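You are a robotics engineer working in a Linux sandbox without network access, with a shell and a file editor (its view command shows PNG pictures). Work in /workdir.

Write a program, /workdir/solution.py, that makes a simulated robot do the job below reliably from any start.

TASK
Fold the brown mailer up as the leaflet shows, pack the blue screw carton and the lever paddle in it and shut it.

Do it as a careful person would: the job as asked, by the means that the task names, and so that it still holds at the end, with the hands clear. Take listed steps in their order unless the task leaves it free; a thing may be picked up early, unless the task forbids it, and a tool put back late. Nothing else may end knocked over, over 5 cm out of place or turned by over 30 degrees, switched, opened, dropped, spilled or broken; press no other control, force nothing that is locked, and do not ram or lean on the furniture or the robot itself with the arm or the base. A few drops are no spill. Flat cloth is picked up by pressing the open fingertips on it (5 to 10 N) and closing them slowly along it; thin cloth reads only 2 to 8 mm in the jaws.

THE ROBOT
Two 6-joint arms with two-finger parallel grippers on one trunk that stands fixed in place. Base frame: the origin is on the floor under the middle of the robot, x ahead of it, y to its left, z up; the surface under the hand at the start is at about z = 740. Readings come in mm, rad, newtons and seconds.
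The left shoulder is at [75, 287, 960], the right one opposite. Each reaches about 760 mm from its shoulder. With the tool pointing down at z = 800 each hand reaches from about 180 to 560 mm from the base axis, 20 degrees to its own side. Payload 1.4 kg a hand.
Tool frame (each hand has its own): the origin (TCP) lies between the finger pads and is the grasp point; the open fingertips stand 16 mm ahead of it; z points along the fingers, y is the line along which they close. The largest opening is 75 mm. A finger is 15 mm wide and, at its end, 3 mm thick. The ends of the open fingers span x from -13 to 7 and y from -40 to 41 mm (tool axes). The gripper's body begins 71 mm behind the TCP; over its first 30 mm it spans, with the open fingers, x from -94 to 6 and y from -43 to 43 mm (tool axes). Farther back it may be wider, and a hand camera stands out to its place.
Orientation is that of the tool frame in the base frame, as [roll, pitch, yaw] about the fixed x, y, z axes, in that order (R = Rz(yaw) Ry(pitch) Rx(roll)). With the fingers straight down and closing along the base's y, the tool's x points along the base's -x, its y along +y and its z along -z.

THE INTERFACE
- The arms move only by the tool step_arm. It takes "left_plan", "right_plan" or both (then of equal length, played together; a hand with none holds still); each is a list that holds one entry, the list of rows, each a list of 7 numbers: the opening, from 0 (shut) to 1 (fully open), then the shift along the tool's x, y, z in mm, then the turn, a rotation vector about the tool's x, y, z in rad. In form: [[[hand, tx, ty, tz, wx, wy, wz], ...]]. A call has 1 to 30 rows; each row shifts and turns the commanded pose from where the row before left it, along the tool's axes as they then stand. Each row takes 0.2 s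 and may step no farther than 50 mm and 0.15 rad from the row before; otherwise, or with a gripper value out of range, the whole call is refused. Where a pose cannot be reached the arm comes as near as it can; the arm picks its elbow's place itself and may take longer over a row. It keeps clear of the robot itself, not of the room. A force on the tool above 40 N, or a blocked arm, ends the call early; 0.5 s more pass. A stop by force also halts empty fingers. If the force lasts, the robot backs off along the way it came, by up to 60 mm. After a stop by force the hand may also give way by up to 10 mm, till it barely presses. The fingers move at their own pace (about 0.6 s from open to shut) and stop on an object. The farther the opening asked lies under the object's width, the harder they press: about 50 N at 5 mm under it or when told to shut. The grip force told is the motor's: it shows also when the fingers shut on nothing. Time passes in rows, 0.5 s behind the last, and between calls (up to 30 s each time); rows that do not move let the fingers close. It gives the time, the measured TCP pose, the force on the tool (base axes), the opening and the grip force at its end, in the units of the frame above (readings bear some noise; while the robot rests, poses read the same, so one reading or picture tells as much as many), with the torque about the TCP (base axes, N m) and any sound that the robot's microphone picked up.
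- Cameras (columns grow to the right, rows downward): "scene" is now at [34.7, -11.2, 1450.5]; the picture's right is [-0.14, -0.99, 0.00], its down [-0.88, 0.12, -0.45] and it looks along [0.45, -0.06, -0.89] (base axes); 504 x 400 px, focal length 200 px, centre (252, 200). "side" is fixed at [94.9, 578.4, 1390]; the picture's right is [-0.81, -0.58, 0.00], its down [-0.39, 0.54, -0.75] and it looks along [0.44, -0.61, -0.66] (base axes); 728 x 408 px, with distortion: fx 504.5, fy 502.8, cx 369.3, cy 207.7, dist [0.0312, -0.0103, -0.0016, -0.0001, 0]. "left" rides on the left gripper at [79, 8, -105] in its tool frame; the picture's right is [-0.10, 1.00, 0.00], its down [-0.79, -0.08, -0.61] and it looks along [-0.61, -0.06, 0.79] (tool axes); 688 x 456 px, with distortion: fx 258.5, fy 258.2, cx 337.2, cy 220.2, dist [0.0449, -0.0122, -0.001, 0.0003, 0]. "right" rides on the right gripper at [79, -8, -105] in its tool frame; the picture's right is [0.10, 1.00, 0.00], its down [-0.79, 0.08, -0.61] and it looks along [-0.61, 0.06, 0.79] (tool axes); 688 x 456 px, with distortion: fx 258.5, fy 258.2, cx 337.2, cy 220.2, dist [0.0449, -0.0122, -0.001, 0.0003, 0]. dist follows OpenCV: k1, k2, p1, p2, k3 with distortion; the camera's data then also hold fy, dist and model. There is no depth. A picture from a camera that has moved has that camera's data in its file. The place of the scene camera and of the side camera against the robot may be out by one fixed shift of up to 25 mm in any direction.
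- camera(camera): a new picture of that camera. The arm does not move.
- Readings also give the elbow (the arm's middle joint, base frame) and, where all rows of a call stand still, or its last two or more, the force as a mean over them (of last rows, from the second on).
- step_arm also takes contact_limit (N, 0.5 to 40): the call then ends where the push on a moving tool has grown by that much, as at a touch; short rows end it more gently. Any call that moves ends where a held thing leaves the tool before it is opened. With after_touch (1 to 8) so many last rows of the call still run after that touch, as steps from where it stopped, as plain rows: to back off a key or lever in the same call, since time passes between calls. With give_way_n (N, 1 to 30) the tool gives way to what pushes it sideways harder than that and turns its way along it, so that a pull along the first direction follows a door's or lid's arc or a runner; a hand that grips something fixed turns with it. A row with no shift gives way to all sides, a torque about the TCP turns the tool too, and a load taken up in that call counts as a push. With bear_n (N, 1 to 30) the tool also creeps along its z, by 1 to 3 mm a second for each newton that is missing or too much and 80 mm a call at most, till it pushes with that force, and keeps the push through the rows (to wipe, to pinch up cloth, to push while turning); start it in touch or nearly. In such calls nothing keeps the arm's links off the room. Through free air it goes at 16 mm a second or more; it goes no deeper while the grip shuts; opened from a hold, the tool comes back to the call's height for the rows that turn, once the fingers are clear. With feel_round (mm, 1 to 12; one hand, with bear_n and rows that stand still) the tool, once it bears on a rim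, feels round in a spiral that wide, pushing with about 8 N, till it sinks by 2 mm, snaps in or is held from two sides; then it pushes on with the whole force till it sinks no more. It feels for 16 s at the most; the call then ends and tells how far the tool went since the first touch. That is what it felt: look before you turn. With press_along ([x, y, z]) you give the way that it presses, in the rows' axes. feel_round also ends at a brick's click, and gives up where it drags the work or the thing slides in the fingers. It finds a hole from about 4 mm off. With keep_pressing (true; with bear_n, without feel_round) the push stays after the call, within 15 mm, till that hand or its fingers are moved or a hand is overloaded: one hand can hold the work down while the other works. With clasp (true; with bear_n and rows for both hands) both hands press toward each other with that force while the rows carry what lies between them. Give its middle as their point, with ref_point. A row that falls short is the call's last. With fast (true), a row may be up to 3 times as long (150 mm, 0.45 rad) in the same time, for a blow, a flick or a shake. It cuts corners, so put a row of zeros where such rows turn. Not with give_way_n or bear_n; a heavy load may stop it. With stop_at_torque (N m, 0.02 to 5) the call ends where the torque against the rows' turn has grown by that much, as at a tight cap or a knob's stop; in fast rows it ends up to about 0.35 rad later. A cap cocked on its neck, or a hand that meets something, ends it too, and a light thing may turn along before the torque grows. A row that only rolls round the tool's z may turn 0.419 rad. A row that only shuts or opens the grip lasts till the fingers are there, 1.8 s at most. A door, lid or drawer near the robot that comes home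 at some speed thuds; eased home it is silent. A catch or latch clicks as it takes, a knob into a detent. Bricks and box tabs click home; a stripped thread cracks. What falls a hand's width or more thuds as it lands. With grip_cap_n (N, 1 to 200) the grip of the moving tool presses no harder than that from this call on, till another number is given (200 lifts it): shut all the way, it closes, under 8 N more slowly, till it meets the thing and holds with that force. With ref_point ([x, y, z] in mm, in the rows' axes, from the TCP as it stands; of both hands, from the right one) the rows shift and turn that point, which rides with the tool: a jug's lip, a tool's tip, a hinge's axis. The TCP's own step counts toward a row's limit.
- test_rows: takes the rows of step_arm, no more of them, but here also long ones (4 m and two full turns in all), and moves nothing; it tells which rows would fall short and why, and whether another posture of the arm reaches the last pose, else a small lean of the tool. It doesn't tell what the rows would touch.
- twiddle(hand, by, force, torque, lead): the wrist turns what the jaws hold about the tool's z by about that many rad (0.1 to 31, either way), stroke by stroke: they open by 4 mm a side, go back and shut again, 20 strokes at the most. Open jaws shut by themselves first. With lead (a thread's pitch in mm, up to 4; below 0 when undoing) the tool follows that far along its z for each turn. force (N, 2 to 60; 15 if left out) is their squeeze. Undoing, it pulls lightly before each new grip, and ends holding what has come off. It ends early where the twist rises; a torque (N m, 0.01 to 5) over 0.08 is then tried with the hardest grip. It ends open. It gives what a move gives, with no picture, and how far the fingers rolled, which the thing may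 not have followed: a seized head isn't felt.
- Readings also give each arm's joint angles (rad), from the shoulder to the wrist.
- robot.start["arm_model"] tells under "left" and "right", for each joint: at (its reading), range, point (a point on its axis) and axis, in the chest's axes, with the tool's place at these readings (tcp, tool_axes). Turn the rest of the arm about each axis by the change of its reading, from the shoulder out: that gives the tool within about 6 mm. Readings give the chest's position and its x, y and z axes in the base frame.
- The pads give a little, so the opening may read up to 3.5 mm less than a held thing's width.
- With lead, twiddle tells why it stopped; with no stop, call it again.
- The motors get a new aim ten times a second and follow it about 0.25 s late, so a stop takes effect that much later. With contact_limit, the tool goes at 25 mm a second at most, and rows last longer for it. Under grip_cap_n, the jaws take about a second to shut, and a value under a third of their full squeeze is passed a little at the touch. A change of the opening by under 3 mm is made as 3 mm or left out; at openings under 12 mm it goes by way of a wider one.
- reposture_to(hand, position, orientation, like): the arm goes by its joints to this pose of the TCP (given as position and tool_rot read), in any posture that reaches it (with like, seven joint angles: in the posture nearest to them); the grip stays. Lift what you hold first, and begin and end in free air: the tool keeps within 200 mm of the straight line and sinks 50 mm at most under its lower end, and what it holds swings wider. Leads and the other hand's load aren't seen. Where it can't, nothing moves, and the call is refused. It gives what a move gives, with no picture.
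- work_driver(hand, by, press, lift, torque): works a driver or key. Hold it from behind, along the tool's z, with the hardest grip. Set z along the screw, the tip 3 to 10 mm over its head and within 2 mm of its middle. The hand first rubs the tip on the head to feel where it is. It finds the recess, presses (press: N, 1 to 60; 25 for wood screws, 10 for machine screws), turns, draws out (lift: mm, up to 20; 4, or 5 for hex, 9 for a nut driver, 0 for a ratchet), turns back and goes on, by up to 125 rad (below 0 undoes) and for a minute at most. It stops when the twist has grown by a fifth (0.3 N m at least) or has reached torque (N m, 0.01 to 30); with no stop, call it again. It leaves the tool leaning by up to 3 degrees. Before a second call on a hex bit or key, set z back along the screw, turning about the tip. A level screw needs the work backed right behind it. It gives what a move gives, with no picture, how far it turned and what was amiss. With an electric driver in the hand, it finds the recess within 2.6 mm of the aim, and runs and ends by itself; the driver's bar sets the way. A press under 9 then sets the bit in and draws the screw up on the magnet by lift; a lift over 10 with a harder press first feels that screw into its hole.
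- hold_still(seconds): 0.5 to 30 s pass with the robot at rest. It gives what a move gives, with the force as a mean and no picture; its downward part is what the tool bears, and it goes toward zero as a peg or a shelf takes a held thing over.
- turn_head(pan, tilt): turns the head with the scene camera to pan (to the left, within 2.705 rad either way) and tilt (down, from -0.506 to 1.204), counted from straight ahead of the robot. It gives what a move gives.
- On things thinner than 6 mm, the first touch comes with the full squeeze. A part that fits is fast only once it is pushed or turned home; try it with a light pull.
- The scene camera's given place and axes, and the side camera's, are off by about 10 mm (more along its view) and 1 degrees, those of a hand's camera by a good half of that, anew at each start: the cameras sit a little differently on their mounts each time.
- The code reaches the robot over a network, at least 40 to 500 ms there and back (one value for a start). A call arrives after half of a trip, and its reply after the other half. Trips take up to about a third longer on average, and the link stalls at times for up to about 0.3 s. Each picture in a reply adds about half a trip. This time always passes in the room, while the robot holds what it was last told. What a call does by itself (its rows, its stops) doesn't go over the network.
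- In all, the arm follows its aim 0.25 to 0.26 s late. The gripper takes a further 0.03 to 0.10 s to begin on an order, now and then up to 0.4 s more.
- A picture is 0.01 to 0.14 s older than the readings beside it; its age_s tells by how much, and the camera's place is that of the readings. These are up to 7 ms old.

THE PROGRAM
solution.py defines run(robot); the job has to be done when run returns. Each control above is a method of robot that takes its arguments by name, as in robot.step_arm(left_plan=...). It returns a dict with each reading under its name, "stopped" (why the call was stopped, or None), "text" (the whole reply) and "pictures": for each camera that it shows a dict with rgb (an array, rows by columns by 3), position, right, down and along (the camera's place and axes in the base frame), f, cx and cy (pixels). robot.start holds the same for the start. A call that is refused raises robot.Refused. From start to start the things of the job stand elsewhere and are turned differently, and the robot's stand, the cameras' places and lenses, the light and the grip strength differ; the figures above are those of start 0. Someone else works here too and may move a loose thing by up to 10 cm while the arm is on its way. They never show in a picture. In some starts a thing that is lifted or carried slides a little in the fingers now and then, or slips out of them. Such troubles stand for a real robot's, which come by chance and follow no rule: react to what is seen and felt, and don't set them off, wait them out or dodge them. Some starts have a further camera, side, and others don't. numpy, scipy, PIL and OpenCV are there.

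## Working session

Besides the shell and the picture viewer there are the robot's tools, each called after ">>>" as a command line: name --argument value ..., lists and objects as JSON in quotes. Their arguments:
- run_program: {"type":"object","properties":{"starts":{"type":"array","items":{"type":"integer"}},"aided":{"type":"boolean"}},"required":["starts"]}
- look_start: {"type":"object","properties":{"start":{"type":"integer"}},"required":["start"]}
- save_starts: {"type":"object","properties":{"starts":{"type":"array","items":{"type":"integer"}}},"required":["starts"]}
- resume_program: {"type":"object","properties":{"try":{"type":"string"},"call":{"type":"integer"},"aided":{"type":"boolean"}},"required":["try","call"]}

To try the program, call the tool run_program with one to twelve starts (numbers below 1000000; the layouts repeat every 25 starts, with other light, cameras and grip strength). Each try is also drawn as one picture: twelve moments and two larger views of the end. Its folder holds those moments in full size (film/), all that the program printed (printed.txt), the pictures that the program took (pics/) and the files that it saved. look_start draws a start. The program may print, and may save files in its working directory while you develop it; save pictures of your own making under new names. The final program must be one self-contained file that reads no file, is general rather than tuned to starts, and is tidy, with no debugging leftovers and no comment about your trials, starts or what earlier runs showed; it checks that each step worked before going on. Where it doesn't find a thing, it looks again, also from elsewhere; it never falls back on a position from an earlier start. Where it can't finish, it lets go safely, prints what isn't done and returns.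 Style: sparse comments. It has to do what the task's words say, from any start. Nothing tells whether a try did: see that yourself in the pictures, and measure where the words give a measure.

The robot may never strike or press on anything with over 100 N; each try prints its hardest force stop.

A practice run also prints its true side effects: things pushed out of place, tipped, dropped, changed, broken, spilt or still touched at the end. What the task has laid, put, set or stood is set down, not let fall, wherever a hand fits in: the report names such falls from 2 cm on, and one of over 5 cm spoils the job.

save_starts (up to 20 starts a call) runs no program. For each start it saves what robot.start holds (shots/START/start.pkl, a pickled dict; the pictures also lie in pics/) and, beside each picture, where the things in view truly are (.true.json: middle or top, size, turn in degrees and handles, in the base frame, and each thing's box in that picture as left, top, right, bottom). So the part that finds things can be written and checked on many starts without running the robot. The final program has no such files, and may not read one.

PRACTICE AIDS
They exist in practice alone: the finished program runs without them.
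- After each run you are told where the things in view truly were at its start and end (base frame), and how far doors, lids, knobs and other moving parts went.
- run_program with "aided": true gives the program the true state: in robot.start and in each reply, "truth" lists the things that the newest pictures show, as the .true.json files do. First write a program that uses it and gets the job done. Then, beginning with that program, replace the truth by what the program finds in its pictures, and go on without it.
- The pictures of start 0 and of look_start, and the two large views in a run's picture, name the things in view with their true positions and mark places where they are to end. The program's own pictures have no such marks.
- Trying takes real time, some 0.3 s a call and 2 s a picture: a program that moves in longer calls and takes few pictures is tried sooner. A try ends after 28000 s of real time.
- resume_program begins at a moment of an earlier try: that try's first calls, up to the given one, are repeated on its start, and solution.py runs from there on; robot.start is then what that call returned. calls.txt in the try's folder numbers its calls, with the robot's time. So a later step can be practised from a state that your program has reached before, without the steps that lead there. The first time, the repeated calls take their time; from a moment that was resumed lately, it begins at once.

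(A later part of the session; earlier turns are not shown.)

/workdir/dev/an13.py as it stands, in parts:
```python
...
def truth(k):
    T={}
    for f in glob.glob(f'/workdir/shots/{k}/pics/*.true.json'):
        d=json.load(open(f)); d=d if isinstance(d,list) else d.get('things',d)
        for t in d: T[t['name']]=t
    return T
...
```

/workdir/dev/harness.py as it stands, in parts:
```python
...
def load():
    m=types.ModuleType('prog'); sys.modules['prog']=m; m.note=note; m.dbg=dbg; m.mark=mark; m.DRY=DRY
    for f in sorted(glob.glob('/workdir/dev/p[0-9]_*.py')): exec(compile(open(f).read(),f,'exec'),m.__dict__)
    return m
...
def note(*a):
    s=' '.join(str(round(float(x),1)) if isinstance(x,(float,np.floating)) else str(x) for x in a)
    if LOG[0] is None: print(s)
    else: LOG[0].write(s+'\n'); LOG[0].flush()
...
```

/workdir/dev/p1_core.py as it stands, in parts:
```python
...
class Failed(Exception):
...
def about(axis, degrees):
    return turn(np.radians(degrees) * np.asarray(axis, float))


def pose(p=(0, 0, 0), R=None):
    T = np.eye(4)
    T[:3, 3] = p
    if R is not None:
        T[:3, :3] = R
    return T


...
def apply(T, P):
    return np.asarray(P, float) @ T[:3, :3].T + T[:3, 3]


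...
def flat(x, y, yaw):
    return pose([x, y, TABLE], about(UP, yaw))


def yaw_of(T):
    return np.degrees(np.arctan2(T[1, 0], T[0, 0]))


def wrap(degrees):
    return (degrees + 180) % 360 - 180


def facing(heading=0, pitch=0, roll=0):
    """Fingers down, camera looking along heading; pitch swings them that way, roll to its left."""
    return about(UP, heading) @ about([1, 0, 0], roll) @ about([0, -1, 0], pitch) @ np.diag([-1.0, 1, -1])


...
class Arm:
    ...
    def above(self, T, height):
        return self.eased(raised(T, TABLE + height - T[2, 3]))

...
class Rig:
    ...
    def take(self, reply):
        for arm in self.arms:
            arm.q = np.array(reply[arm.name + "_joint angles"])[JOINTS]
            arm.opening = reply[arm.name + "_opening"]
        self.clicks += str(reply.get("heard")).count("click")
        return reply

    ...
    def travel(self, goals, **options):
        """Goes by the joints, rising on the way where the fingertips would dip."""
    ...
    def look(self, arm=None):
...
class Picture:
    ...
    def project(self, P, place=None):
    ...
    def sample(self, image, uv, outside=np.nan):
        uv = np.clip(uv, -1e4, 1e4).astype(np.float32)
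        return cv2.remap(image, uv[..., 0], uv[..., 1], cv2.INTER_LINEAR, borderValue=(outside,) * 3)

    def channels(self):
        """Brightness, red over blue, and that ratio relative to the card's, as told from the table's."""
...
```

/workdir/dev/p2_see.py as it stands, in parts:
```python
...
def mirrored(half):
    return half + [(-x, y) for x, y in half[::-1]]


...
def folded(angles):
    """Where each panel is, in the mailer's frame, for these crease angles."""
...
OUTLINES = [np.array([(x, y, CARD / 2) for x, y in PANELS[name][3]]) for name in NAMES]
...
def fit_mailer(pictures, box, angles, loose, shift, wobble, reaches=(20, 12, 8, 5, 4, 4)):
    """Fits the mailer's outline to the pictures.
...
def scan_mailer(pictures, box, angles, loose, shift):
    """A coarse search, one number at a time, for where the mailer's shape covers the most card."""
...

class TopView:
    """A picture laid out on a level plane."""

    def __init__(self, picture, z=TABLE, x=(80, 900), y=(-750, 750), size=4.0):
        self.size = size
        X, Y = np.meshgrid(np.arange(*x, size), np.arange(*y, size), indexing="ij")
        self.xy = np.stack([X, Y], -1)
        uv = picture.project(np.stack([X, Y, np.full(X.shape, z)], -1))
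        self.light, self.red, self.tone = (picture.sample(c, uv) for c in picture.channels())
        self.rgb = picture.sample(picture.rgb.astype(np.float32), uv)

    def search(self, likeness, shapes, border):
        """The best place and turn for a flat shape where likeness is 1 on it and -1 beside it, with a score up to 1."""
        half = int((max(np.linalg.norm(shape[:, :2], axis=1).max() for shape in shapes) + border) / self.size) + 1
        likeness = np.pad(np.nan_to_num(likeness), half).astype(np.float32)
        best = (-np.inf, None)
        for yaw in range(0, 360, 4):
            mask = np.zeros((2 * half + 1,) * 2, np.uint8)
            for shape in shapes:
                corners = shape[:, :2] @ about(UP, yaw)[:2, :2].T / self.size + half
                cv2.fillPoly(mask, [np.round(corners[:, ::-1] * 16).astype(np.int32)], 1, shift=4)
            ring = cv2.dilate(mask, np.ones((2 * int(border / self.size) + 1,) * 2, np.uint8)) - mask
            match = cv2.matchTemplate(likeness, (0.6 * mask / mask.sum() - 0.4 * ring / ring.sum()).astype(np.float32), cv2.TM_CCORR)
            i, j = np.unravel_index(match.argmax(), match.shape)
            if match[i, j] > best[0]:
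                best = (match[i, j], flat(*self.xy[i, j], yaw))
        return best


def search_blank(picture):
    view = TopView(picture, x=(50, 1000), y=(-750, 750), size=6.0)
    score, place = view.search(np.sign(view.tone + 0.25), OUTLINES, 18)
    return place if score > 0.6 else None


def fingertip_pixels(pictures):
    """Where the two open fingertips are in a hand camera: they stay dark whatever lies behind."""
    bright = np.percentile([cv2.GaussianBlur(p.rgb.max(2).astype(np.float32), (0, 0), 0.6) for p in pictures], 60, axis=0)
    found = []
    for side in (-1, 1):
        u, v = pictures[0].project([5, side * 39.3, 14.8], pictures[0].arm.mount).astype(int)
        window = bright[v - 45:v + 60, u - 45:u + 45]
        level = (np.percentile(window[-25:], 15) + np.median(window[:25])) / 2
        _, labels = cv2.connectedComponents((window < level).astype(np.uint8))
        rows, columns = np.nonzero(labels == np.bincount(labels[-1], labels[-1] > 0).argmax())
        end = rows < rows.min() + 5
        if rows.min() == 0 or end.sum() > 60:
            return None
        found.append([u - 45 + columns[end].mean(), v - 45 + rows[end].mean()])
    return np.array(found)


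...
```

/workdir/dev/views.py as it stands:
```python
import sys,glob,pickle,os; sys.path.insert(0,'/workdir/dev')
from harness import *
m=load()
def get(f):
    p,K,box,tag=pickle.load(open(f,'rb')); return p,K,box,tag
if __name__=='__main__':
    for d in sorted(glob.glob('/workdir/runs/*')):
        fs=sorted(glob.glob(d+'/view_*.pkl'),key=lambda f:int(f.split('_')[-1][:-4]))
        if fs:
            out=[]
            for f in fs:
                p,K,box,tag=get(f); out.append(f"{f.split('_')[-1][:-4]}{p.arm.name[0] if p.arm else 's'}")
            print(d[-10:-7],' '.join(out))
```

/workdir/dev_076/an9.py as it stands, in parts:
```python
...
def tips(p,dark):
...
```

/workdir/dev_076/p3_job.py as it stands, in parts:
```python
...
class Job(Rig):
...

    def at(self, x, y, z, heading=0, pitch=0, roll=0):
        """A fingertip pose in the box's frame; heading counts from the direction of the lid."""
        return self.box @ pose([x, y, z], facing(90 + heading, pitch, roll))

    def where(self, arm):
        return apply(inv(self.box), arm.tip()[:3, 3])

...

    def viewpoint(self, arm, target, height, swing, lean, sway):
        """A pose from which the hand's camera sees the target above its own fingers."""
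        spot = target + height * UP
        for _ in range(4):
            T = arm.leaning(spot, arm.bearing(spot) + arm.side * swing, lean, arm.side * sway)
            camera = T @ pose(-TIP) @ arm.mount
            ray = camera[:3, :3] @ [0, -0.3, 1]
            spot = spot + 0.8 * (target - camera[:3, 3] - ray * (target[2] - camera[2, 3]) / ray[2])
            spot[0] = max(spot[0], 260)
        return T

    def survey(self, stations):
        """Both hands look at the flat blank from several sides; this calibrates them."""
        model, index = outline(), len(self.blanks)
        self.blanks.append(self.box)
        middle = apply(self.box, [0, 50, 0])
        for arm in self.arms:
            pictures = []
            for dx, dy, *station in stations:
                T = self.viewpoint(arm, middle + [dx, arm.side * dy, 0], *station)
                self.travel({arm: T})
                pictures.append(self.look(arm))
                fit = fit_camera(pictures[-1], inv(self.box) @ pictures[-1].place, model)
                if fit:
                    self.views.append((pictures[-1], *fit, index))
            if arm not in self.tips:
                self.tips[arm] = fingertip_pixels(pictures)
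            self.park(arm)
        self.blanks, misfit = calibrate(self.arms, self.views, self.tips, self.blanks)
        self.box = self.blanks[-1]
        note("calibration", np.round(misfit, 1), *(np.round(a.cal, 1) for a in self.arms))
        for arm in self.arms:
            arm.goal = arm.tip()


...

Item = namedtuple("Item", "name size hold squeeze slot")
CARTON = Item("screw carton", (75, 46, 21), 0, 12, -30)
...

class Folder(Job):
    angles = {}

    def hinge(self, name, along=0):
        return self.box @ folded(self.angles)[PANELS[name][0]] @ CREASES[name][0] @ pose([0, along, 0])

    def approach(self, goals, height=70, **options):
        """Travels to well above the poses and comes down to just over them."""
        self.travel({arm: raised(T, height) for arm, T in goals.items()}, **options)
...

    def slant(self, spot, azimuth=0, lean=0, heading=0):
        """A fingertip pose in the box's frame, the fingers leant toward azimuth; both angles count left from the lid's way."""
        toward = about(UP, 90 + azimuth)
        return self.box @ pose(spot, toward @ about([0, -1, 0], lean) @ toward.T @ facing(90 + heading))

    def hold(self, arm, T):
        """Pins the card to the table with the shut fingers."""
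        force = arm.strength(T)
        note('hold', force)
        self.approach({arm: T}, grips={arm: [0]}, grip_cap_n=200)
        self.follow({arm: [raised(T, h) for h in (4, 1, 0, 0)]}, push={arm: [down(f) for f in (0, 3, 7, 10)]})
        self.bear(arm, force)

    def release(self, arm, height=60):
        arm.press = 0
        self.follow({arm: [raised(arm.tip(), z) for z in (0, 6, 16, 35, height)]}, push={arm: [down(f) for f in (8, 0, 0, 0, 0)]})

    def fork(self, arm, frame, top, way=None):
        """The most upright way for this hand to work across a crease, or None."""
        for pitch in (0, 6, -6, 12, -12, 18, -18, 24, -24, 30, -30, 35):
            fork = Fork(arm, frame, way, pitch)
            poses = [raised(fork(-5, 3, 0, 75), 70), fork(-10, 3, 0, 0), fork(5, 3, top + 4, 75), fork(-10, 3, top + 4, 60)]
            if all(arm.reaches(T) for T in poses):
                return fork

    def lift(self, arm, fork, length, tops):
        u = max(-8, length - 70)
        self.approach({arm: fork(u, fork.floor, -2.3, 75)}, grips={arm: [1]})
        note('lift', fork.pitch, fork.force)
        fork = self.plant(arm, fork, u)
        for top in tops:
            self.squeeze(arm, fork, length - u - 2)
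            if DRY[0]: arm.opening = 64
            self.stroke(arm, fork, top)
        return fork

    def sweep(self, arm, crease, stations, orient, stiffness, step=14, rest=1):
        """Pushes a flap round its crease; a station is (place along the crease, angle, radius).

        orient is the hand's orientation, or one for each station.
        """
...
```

View /workdir/v/s.jpg

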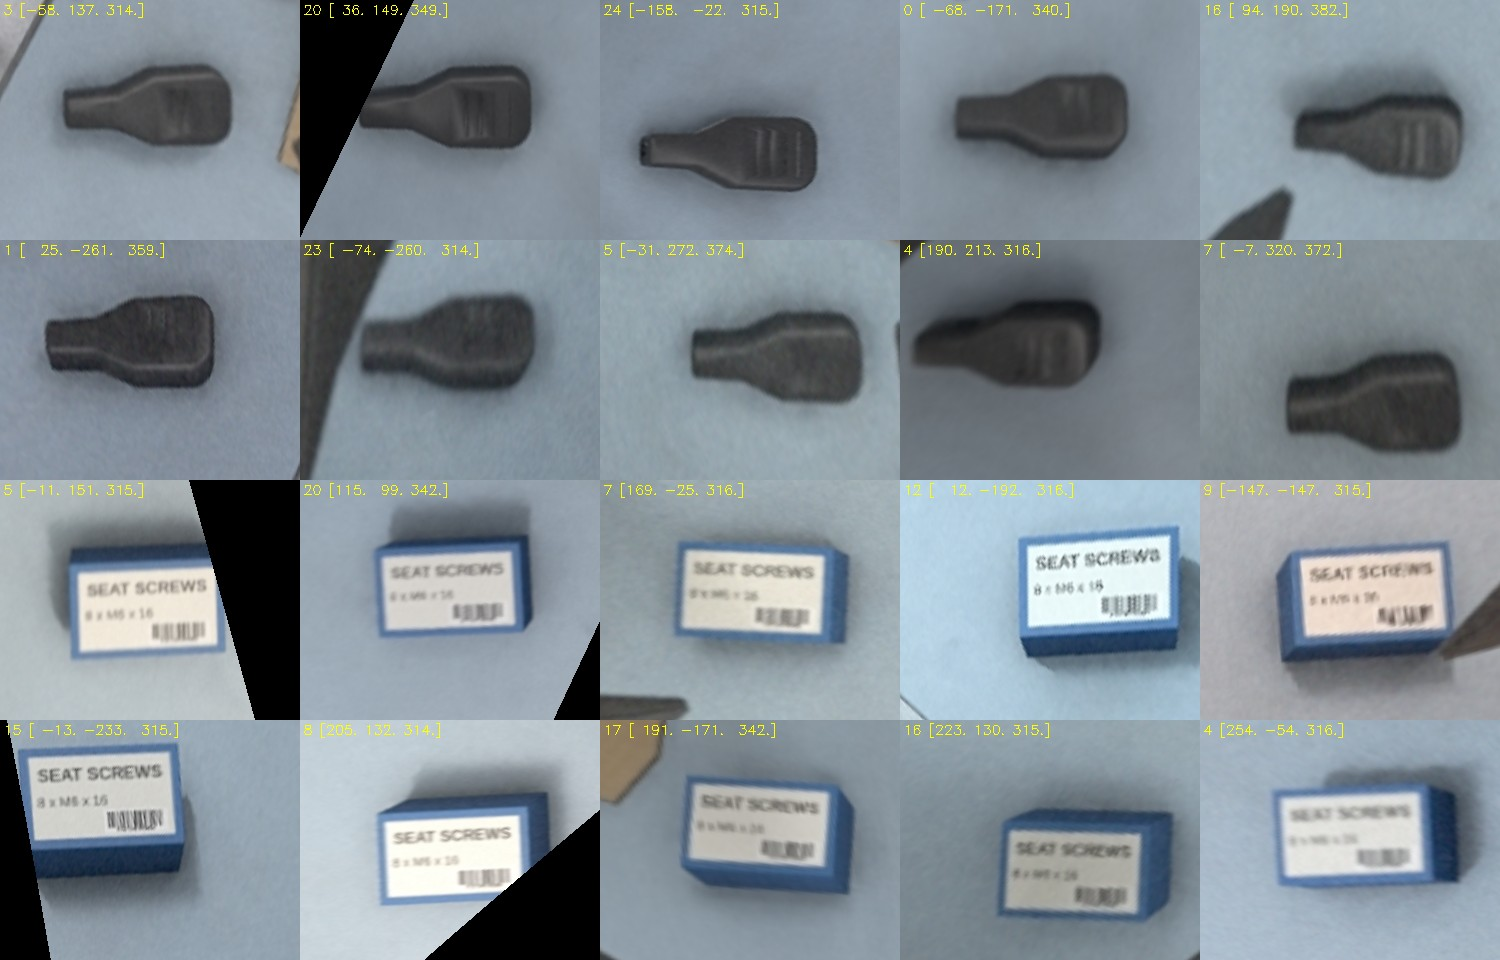

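```bash
cd /workdir; python - <<'E'
s=open('dev/p2_see.py').read()
a=s.index('class TopView'); b=s.index('def fingertip_pixels')
new='''class TopView:
    """A picture laid out on a level plane; what it does not show, or what the gripper may hide, is nan."""

    def __init__(self, picture, z, x, y, size):
        self.size = size
        X, Y = np.meshgrid(np.arange(*x, size), np.arange(*y, size), indexing="ij")
        self.points = np.stack([X, Y, np.full(X.shape, z)], -1)
        uv = picture.project(self.points)
        if picture.arm:
            uv[uv[..., 1] > picture.project(TIP, picture.arm.mount)[1] + 10] = -1
        self.light, _, self.tone = (picture.sample(c, uv) for c in picture.channels())

    def spread(self, image, operation, mm):
        return cv2.morphologyEx(np.nan_to_num(image).astype(np.float32), operation, np.ones((2 * int(mm / self.size) + 1,) * 2, np.uint8))

    def search(self, inside, shapes, border, smear=(0, 0)):
        """The best place and turn for a flat shape on the map inside, with a score up to 1."""
        half = int((max(np.linalg.norm(shape[:, :2], axis=1).max() for shape in shapes) + border + np.hypot(*smear)) / self.size) + 1
        likeness = np.pad(np.where(np.isnan(self.tone), 0, 2.0 * inside - 1), half).astype(np.float32)
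        best = (-np.inf, None)
        for yaw in range(0, 360, 4):
            mask = np.zeros((2 * half + 1,) * 2, np.uint8)
            for shape in shapes:
                for t in (-1, 0, 1):
                    corners = (shape[:, :2] @ about(UP, yaw)[:2, :2].T + t * np.array(smear)) / self.size + half
                    cv2.fillPoly(mask, [np.round(corners[:, ::-1] * 16).astype(np.int32)], 1, shift=4)
            ring = self.spread(mask, cv2.MORPH_DILATE, border) - mask
            match = cv2.matchTemplate(likeness, (0.6 * mask / mask.sum() - 0.4 * ring / ring.sum()).astype(np.float32), cv2.TM_CCORR)
            i, j = np.unravel_index(match.argmax(), match.shape)
            if match[i, j] > best[0]:
                best = (match[i, j], flat(*self.points[i, j, :2], yaw))
        return best


def search_blank(picture):
    view = TopView(picture, TABLE, (50, 1000), (-750, 750), 6)
    score, place = view.search(view.tone > -0.25, OUTLINES, 18)
    return place if score > 0.6 else None


def table_edge(picture):
    """How far ahead the table begins."""
    view = TopView(picture, TABLE, (140, 600), (-560, 560), 3)
    share = ((view.tone < -0.55) & (view.light > 60)).mean(1)
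    return view.points[np.argmax(share > 0.4 * share.max()), 0, 0]


def blue_and_white(view):
    blue = view.tone < -0.88
    return blue | (view.tone > -0.55) & (view.tone < -0.25) & (view.spread(blue, cv2.MORPH_DILATE, 27) > 0)


def dark(view):
    return (view.light < 0.65 * view.spread(view.light, cv2.MORPH_CLOSE, 30)) & (view.tone > -0.85) & (view.tone < -0.15)


# hold: where along it the jaws take it; squeeze: their force; slot: its place across the box.
Item = namedtuple("Item", "name width height outline looks hold squeeze slot")
CARTON = Item("screw carton", 46, 21, np.array(mirrored([(37.5, -23), (37.5, 23)])), blue_and_white, 0, 12, -30)
PADDLE = Item("lever paddle", 37, 17, np.array(mirrored([(7, -42), (8, -17), (18, 4), (18, 35), (12, 42)]))[:, ::-1], dark, 14, 20, 35)


def search_item(picture, item, x, y):
    """Where the item lies within these bounds, or None."""
    view = TopView(picture, TABLE + item.height / 2, x, y, 3 if x[1] - x[0] > 300 else 1.5)
    ray = view.points.mean((0, 1)) - picture.place[:3, 3]
    score, place = view.search(item.looks(view), [item.outline], 9, ray[:2] / ray[2] * item.height * 0.4)
    note('search', item.name, round(score * 100), place[:2, 3], yaw_of(place))
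    return place if score > 0.55 else None


'''
open('dev/p2_see.py','w').write(s[:a]+new+s[b:])
s=open('dev/p3_job.py').read()
a=s.index('Item = namedtuple'); b=s.index('class Folder')
open('dev/p3_job.py','w').write(s[:a]+s[b:])
E
cat > dev/an14.py <<'E'
from an13 import *
import harness,time
L=[]; m.note=lambda *a:L.append(a)
for k in range(25):
    T=truth(k); S=pickle.load(open(f'/workdir/shots/{k}/start.pkl','rb')); p=Picture(S['pictures']['scene']); e=table_edge(p); out=[k,e]
    for item,name in ((CARTON,'blue screw carton'),(PADDLE,'lever paddle')):
        t=T[name]; t0=time.time(); search_item(p,item,(e-10,e+460),(-620,620)); a=L[-1]
        out+=['|',a[2],np.round(a[3]-t['centre'][:2]),round(wrap(a[4]-t['yaw']))]
        for c in ('left','right'):
            h=Picture(S['pictures'][c]); uv=h.project(np.array(t['centre']))
            if 60<uv[0]<630 and 40<uv[1]<160:
                x,y=t['centre'][:2]; search_item(h,item,(x-100,x+100),(y-100,y+100)); a=L[-1]; out+=['h',a[2],round(wrap(a[4]-t['yaw']))]
    print(*out,round(time.time()-t0,1))
E
cd dev; python an14.py
```

```text
0 242.0 | 14 [-20.  27.] -146 | 90 [0. 6.] 0 h 93 0 0.1
1 266.0 | 47 [29. -7.] -13 | 79 [25. -7.] 0 h 94 4 0.1
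2 245.0 | -2 [-237. -846.] 104 | 86 [ 9. -5.] 1 0.1
3 287.0 | 67 [-5. 24.] -5 | 87 [-10.  19.] 3 h 93 3 0.1
4 266.0 | 36 [ 24. -25.] 166 | 90 [ 35. -30.] 0 0.1
5 233.0 | 57 [39.  9.] -2 h 74 2 | 74 [39.  1.] 0 0.1
6 284.0 | 66 [-8.  9.] -4 | 86 [-11.   5.] 5 0.1
7 239.0 | 63 [ -8. -13.] -3 h 87 -3 | 74 [ -9. -10.] 1 h 91 1 0.1
8 230.0 | 24 [-16. -18.] 169 h 73 -175 | 74 [-20. 497.] 148 0.1
9 191.0 | 62 [ 6. 17.] -178 | 85 [8. 7.] 0 0.1
10 329.0 | 61 [31. 19.] -1 | 83 [45. 17.] 5 0.1
11 272.0 | 60 [-25. -24.] -180 | 78 [-24.  -6.] -6 0.1
12 284.0 | 49 [-19.   4.] 179 h 81 179 | 88 [-5. 11.] 0 0.1
13 230.0 | 24 [31. -4.] -23 | 84 [36.  9.] 2 0.1
14 242.0 | 62 [ -1. -15.] 1 h 84 1 | 89 [  1. -14.] -2 0.1
15 215.0 | 58 [ 14. -17.] 173 h 74 -179 | 84 [ 25. -17.] -4 0.1
16 251.0 | 69 [10. 31.] 0 | 89 [11. 28.] 0 0.1
17 203.0 | 60 [10. 15.] 2 | 89 [ 7. 12.] 0 0.1
18 302.0 | 45 [  5. -46.] 20 | 87 [  9. -15.] 1 0.1
19 221.0 | 19 [ 29. -27.] -111 | 88 [37.  3.] -1 0.1
20 188.0 | 55 [-5.  2.] 174 h 77 -174 | 87 [-8.  4.] -1 h 88 3 0.1
21 335.0 | 39 [-46. -14.] -175 | 76 [230. -44.] -150 0.1
22 311.0 | 32 [ -3. -15.] 82 | 86 [10.  3.] 0 0.1
23 311.0 | 28 [6. 2.] 172 | 87 [26.  9.] -2 0.1
24 260.0 | 42 [ 9. 10.] 123 | 78 [13. 10.] 0 h 91 -4 0.1
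```

```bash
cd /workdir/dev; cat > an15.py <<'E'
from an13 import *
ims=[]
for k in range(24):
    T=truth(k); S=pickle.load(open(f'/workdir/shots/{k}/start.pkl','rb')); p=Picture(S['pictures']['scene'])
    x,y=T['blue screw carton']['centre'][:2]; v=TopView(p,750,(x-90,x+90),(y-90,y+90),1.5)
    rgb=np.nan_to_num(p.sample(p.rgb.astype(np.float32),p.project(v.points))); t=cv2.applyColorMap(np.nan_to_num((v.tone+1.28)*200).clip(0,255).astype(np.uint8),cv2.COLORMAP_JET)[:,:,::-1]
    im=np.hstack([rgb.astype(np.uint8),t,np.dstack([CARTON.looks(v)*255]*3).astype(np.uint8)]).copy(); cv2.putText(im,str(k),(3,14),0,.45,(255,255,0),1); ims.append(im)
cv2.imwrite('/workdir/v/s.jpg',np.vstack([np.hstack(ims[i:i+4]) for i in range(0,24,4)])[:,:,::-1],[1,90])
E
python an15.py
```

```text
(no output)
```

View /workdir/v/s.jpg

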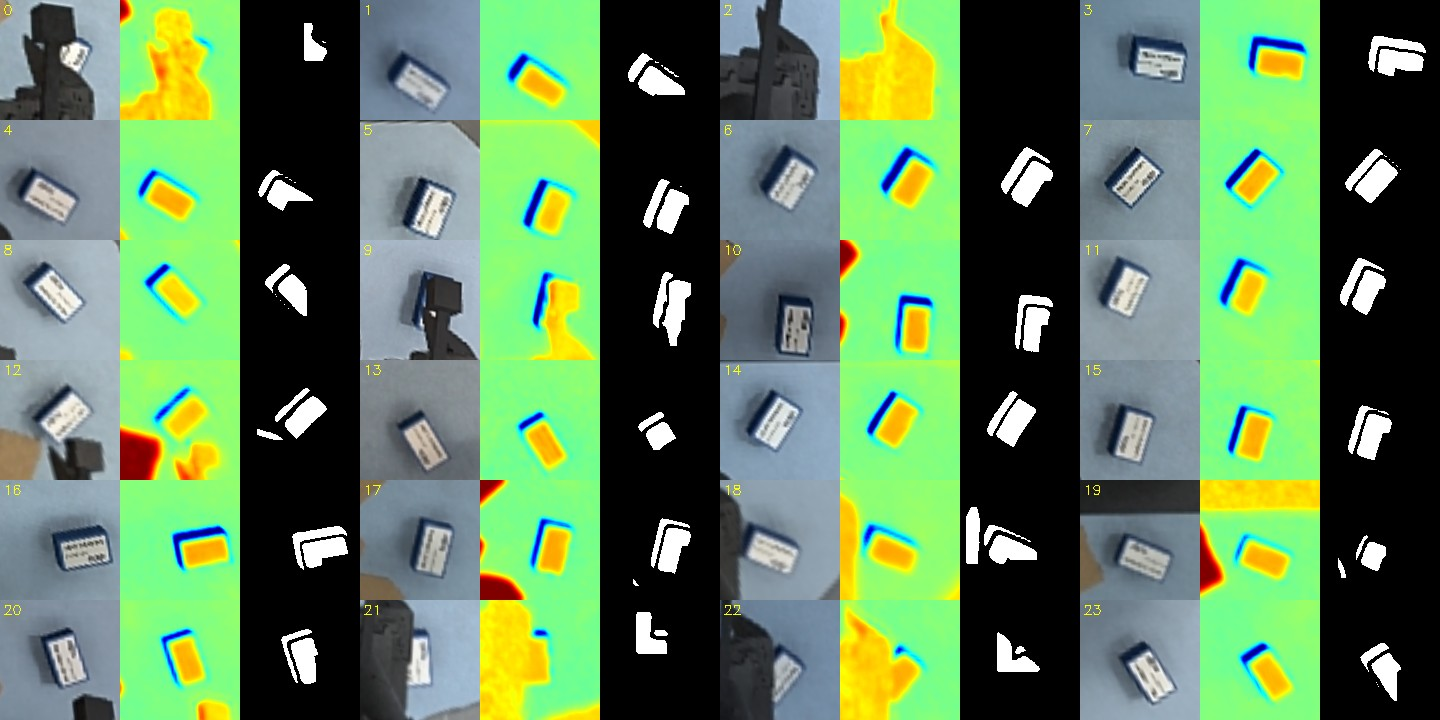

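```bash
cd /workdir/dev; python - <<'E'
s=open('p2_see.py').read()
a=s.index('def blue_and_white'); b=s.index('def dark')
s=s[:a]+'''def blue_and_white(view):
    blue = view.tone < -0.76
    label = (view.tone > -0.56) & (view.tone < -0.25) & (view.light > 60) & (view.spread(view.tone < -0.84, cv2.MORPH_DILATE, 75) > 0)
    return view.spread(blue | label, cv2.MORPH_CLOSE, 4)


'''+s[b:]
open('p2_see.py','w').write(s)
E
python an14.py | cut -d'|' -f1,2
```

```text
0 242.0 | 57 [ 7. 21.] -154 
1 266.0 | 78 [29. -4.] 7 
2 245.0 | -2 [-237. -846.] 104 
3 287.0 | 89 [-5. 24.] -1 
4 266.0 | 82 [ 21. -19.] 174 
5 233.0 | 81 [42.  9.] -6 h 86 2 
6 284.0 | 78 [-5.  9.] -8 
7 239.0 | 90 [ -5. -13.] -3 h 95 -3 
8 230.0 | 78 [-13. -15.] 177 h 82 -179 
9 191.0 | 55 [84. 44.] 58 
10 329.0 | 87 [34. 19.] -1 
11 272.0 | 81 [-22. -27.] -180 
12 284.0 | 71 [-13.   7.] 179 h 85 179 
13 230.0 | 70 [31.  2.] 1 
14 242.0 | 83 [ -1. -12.] -3 h 93 1 
15 215.0 | 81 [ 14. -14.] -179 h 78 -179 
16 251.0 | 91 [10. 31.] 0 
17 203.0 | 88 [10. 15.] 2 
18 302.0 | 74 [ 14. -13.] 4 
19 221.0 | 74 [23.  3.] -179 
20 188.0 | 86 [-5.  2.] -178 h 91 -174 
21 335.0 | 69 [  8. -29.] -91 
22 311.0 | 55 [21.  3.] -150 
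23 311.0 | 79 [18.  8.] 172 
24 260.0 | 59 [18. 19.] -177 
```

```bash
cd /workdir/dev; python - <<'E'
s=open('p3_job.py').read()
def part(a,b): return s[s.index(a):s.index(b)]
scout='''

# ---------------------------------------------------------------- keeping track

# Where a hand looks from: the spot it looks at, its height, and the swing, lean and sway of its fingers.
STATIONS = [(-60, 110, 150, 0, 0, 0), (-40, 60, 110, 50, 5, -20), (0, 30, 130, 95, 10, 10), (0, -40, 70, 30, 25, 15),
            (-70, 0, 100, -20, -10, -10), (-30, 30, 140, -60, 10, 15), (20, 90, 90, -95, 20, -10), (-40, 120, 60, -20, 30, 0),
            (-90, 20, 60, -50, 5, 15)]


def moved(A, B):
    distance, angle = gap(A, B)
    return distance + 120 * angle


class Scout(Rig):
    """Knows where the mailer is and how its creases stand, and calibrates the arms and the scene camera on it."""

    def __init__(self, robot):
        super().__init__(robot)
        self.box = self.eye = self.edge = None
        self.angles, self.slack = {}, set()
        self.views, self.blanks, self.tips = [], [], {}

''' + part('    def at(self','    def where(self') + '''    def slant(self, spot, azimuth=0, lean=0, heading=0):
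        """A fingertip pose in the box's frame, the fingers leant toward azimuth; both angles count left from the lid's way."""
        toward = about(UP, 90 + azimuth)
        return self.box @ pose(spot, toward @ about([0, -1, 0], lean) @ toward.T @ facing(90 + heading))

    def hinge(self, name, along=0):
        return self.box @ folded(self.angles)[PANELS[name][0]] @ CREASES[name][0] @ pose([0, along, 0])

    def parked(self, arm):
        return pose([270, arm.side * 450, 960], facing(arm.side * 10))

    def park(self, *arms):
        self.travel({arm: [arm.above(arm.goal, max(150, arm.goal[2, 3] - TABLE)), self.parked(arm)] for arm in arms or self.arms})

    def scene(self):
        picture = self.look()
        if self.eye is not None:
            picture.place = self.eye
        return picture

    def find_blank(self):
        self.park()
        for pan, tilt in ((0, 1.1), (0.25, 1.0), (-0.25, 1.0)):
            self.take(self.robot.turn_head(pan=pan, tilt=tilt))
            picture = self.look()
            blank = search_blank(picture)
            if blank is not None:
                self.box = fit_mailer([picture], blank, {}, {}, 20, [0]).box
                return
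        raise Failed("the flat mailer is not in sight")

    def observe(self, loose=None, hands=()):
        """Updates the mailer's place and the loose creases, given with how many degrees each may be off; tells how far it had moved."""
        pictures, before = [self.scene(), *map(self.look, hands)], self.box
        free = {**dict.fromkeys(self.slack, 8), **(loose or {})}
        fits = [fit_mailer(pictures, *scan_mailer(pictures, self.box, self.angles, free, shift), free, 8, [0] + [1.5] * len(hands))
                for shift in (0.1, 6, 35)]
        fit = max(fits, key=lambda f: f.share - moved(before, f.box) / 2000)
        report(self, pictures, fit, loose)
        if fit.share < 0.2:
            raise Failed("the mailer is not in sight")
        self.box = fit.box
        self.angles.update({name: fit.angles[name] for name in loose or ()})
        return moved(before, self.box)

''' + part('    def viewpoint(self','    def survey(self') + '''    def survey(self, arm):
        """One hand looks at the flat blank from several sides."""
        middle, pictures = apply(self.box, [0, 50, 0]), []
        for dx, dy, *station in STATIONS:
            self.travel({arm: self.viewpoint(arm, middle + [dx, arm.side * dy, 0], *station)}, grips={arm: [1]})
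            pictures.append(self.look(arm))
        self.park(arm)
        views = []
        for picture in pictures:
            blank = scan_mailer([picture], self.box, {}, {}, 25)[0]
            fit = fit_mailer([picture], blank, {}, {}, 0, [15], (30, 20, 12, 8, 4, 3, 3))
            if fit.share > 0.25:
                views.append((picture, inv(blank) @ fit.cameras[0], np.linalg.inv(fit.covariance[3:, 3:]), 0))
        self.tips[arm] = fingertip_pixels(pictures)
        return views

    def calibrate(self):
        for _ in range(3):
            views = self.survey(self.left) + self.survey(self.right)
            if self.observe() < 3 and len(views) > 11:
                break
        else:
            raise Failed("the hands' cameras get no steady view of the flat mailer")
        (blank,), misfit = calibrate(self.arms, views, self.tips, [self.box])
        note("calibration", np.round(misfit, 1), *(np.round(a.cal, 1) for a in self.arms))
        picture = self.look()
        picture.place = blank @ inv(self.box) @ picture.place
        self.eye = picture.place = fit_mailer([picture], blank, {}, {}, 0, [12]).cameras[0]
        self.box, self.edge, self.views = blank, table_edge(picture), views
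        for arm in self.arms:
            arm.goal = arm.tip()

    def find_item(self, item):
        """Looks for an item on the table: from the head, then from each hand."""
        self.park()
        bounds = (self.edge - 10, self.edge + 460), (-620, 620)
        place = search_item(self.scene(), item, *bounds)
        for arm in self.arms:
            for x, y in ((120, 450), (300, 380), (200, 150)):
                if place is None:
                    target = np.array([self.edge + x, arm.side * y, TABLE])
                    self.travel({arm: self.viewpoint(arm, target, 260, 0, 10, 0)}, grips={arm: [1]})
                    place = search_item(self.look(arm), item, *bounds)
                    self.park(arm)
        if place is None:
            raise Failed(f"the {item.name} is not in sight")
        return place
'''
open('p3_scout.py','w').write(scout)
E
sed -n '/^def down/,$p' p3_job.py | wc -l; mv p3_job.py old_job.txt
```

```text
480
```

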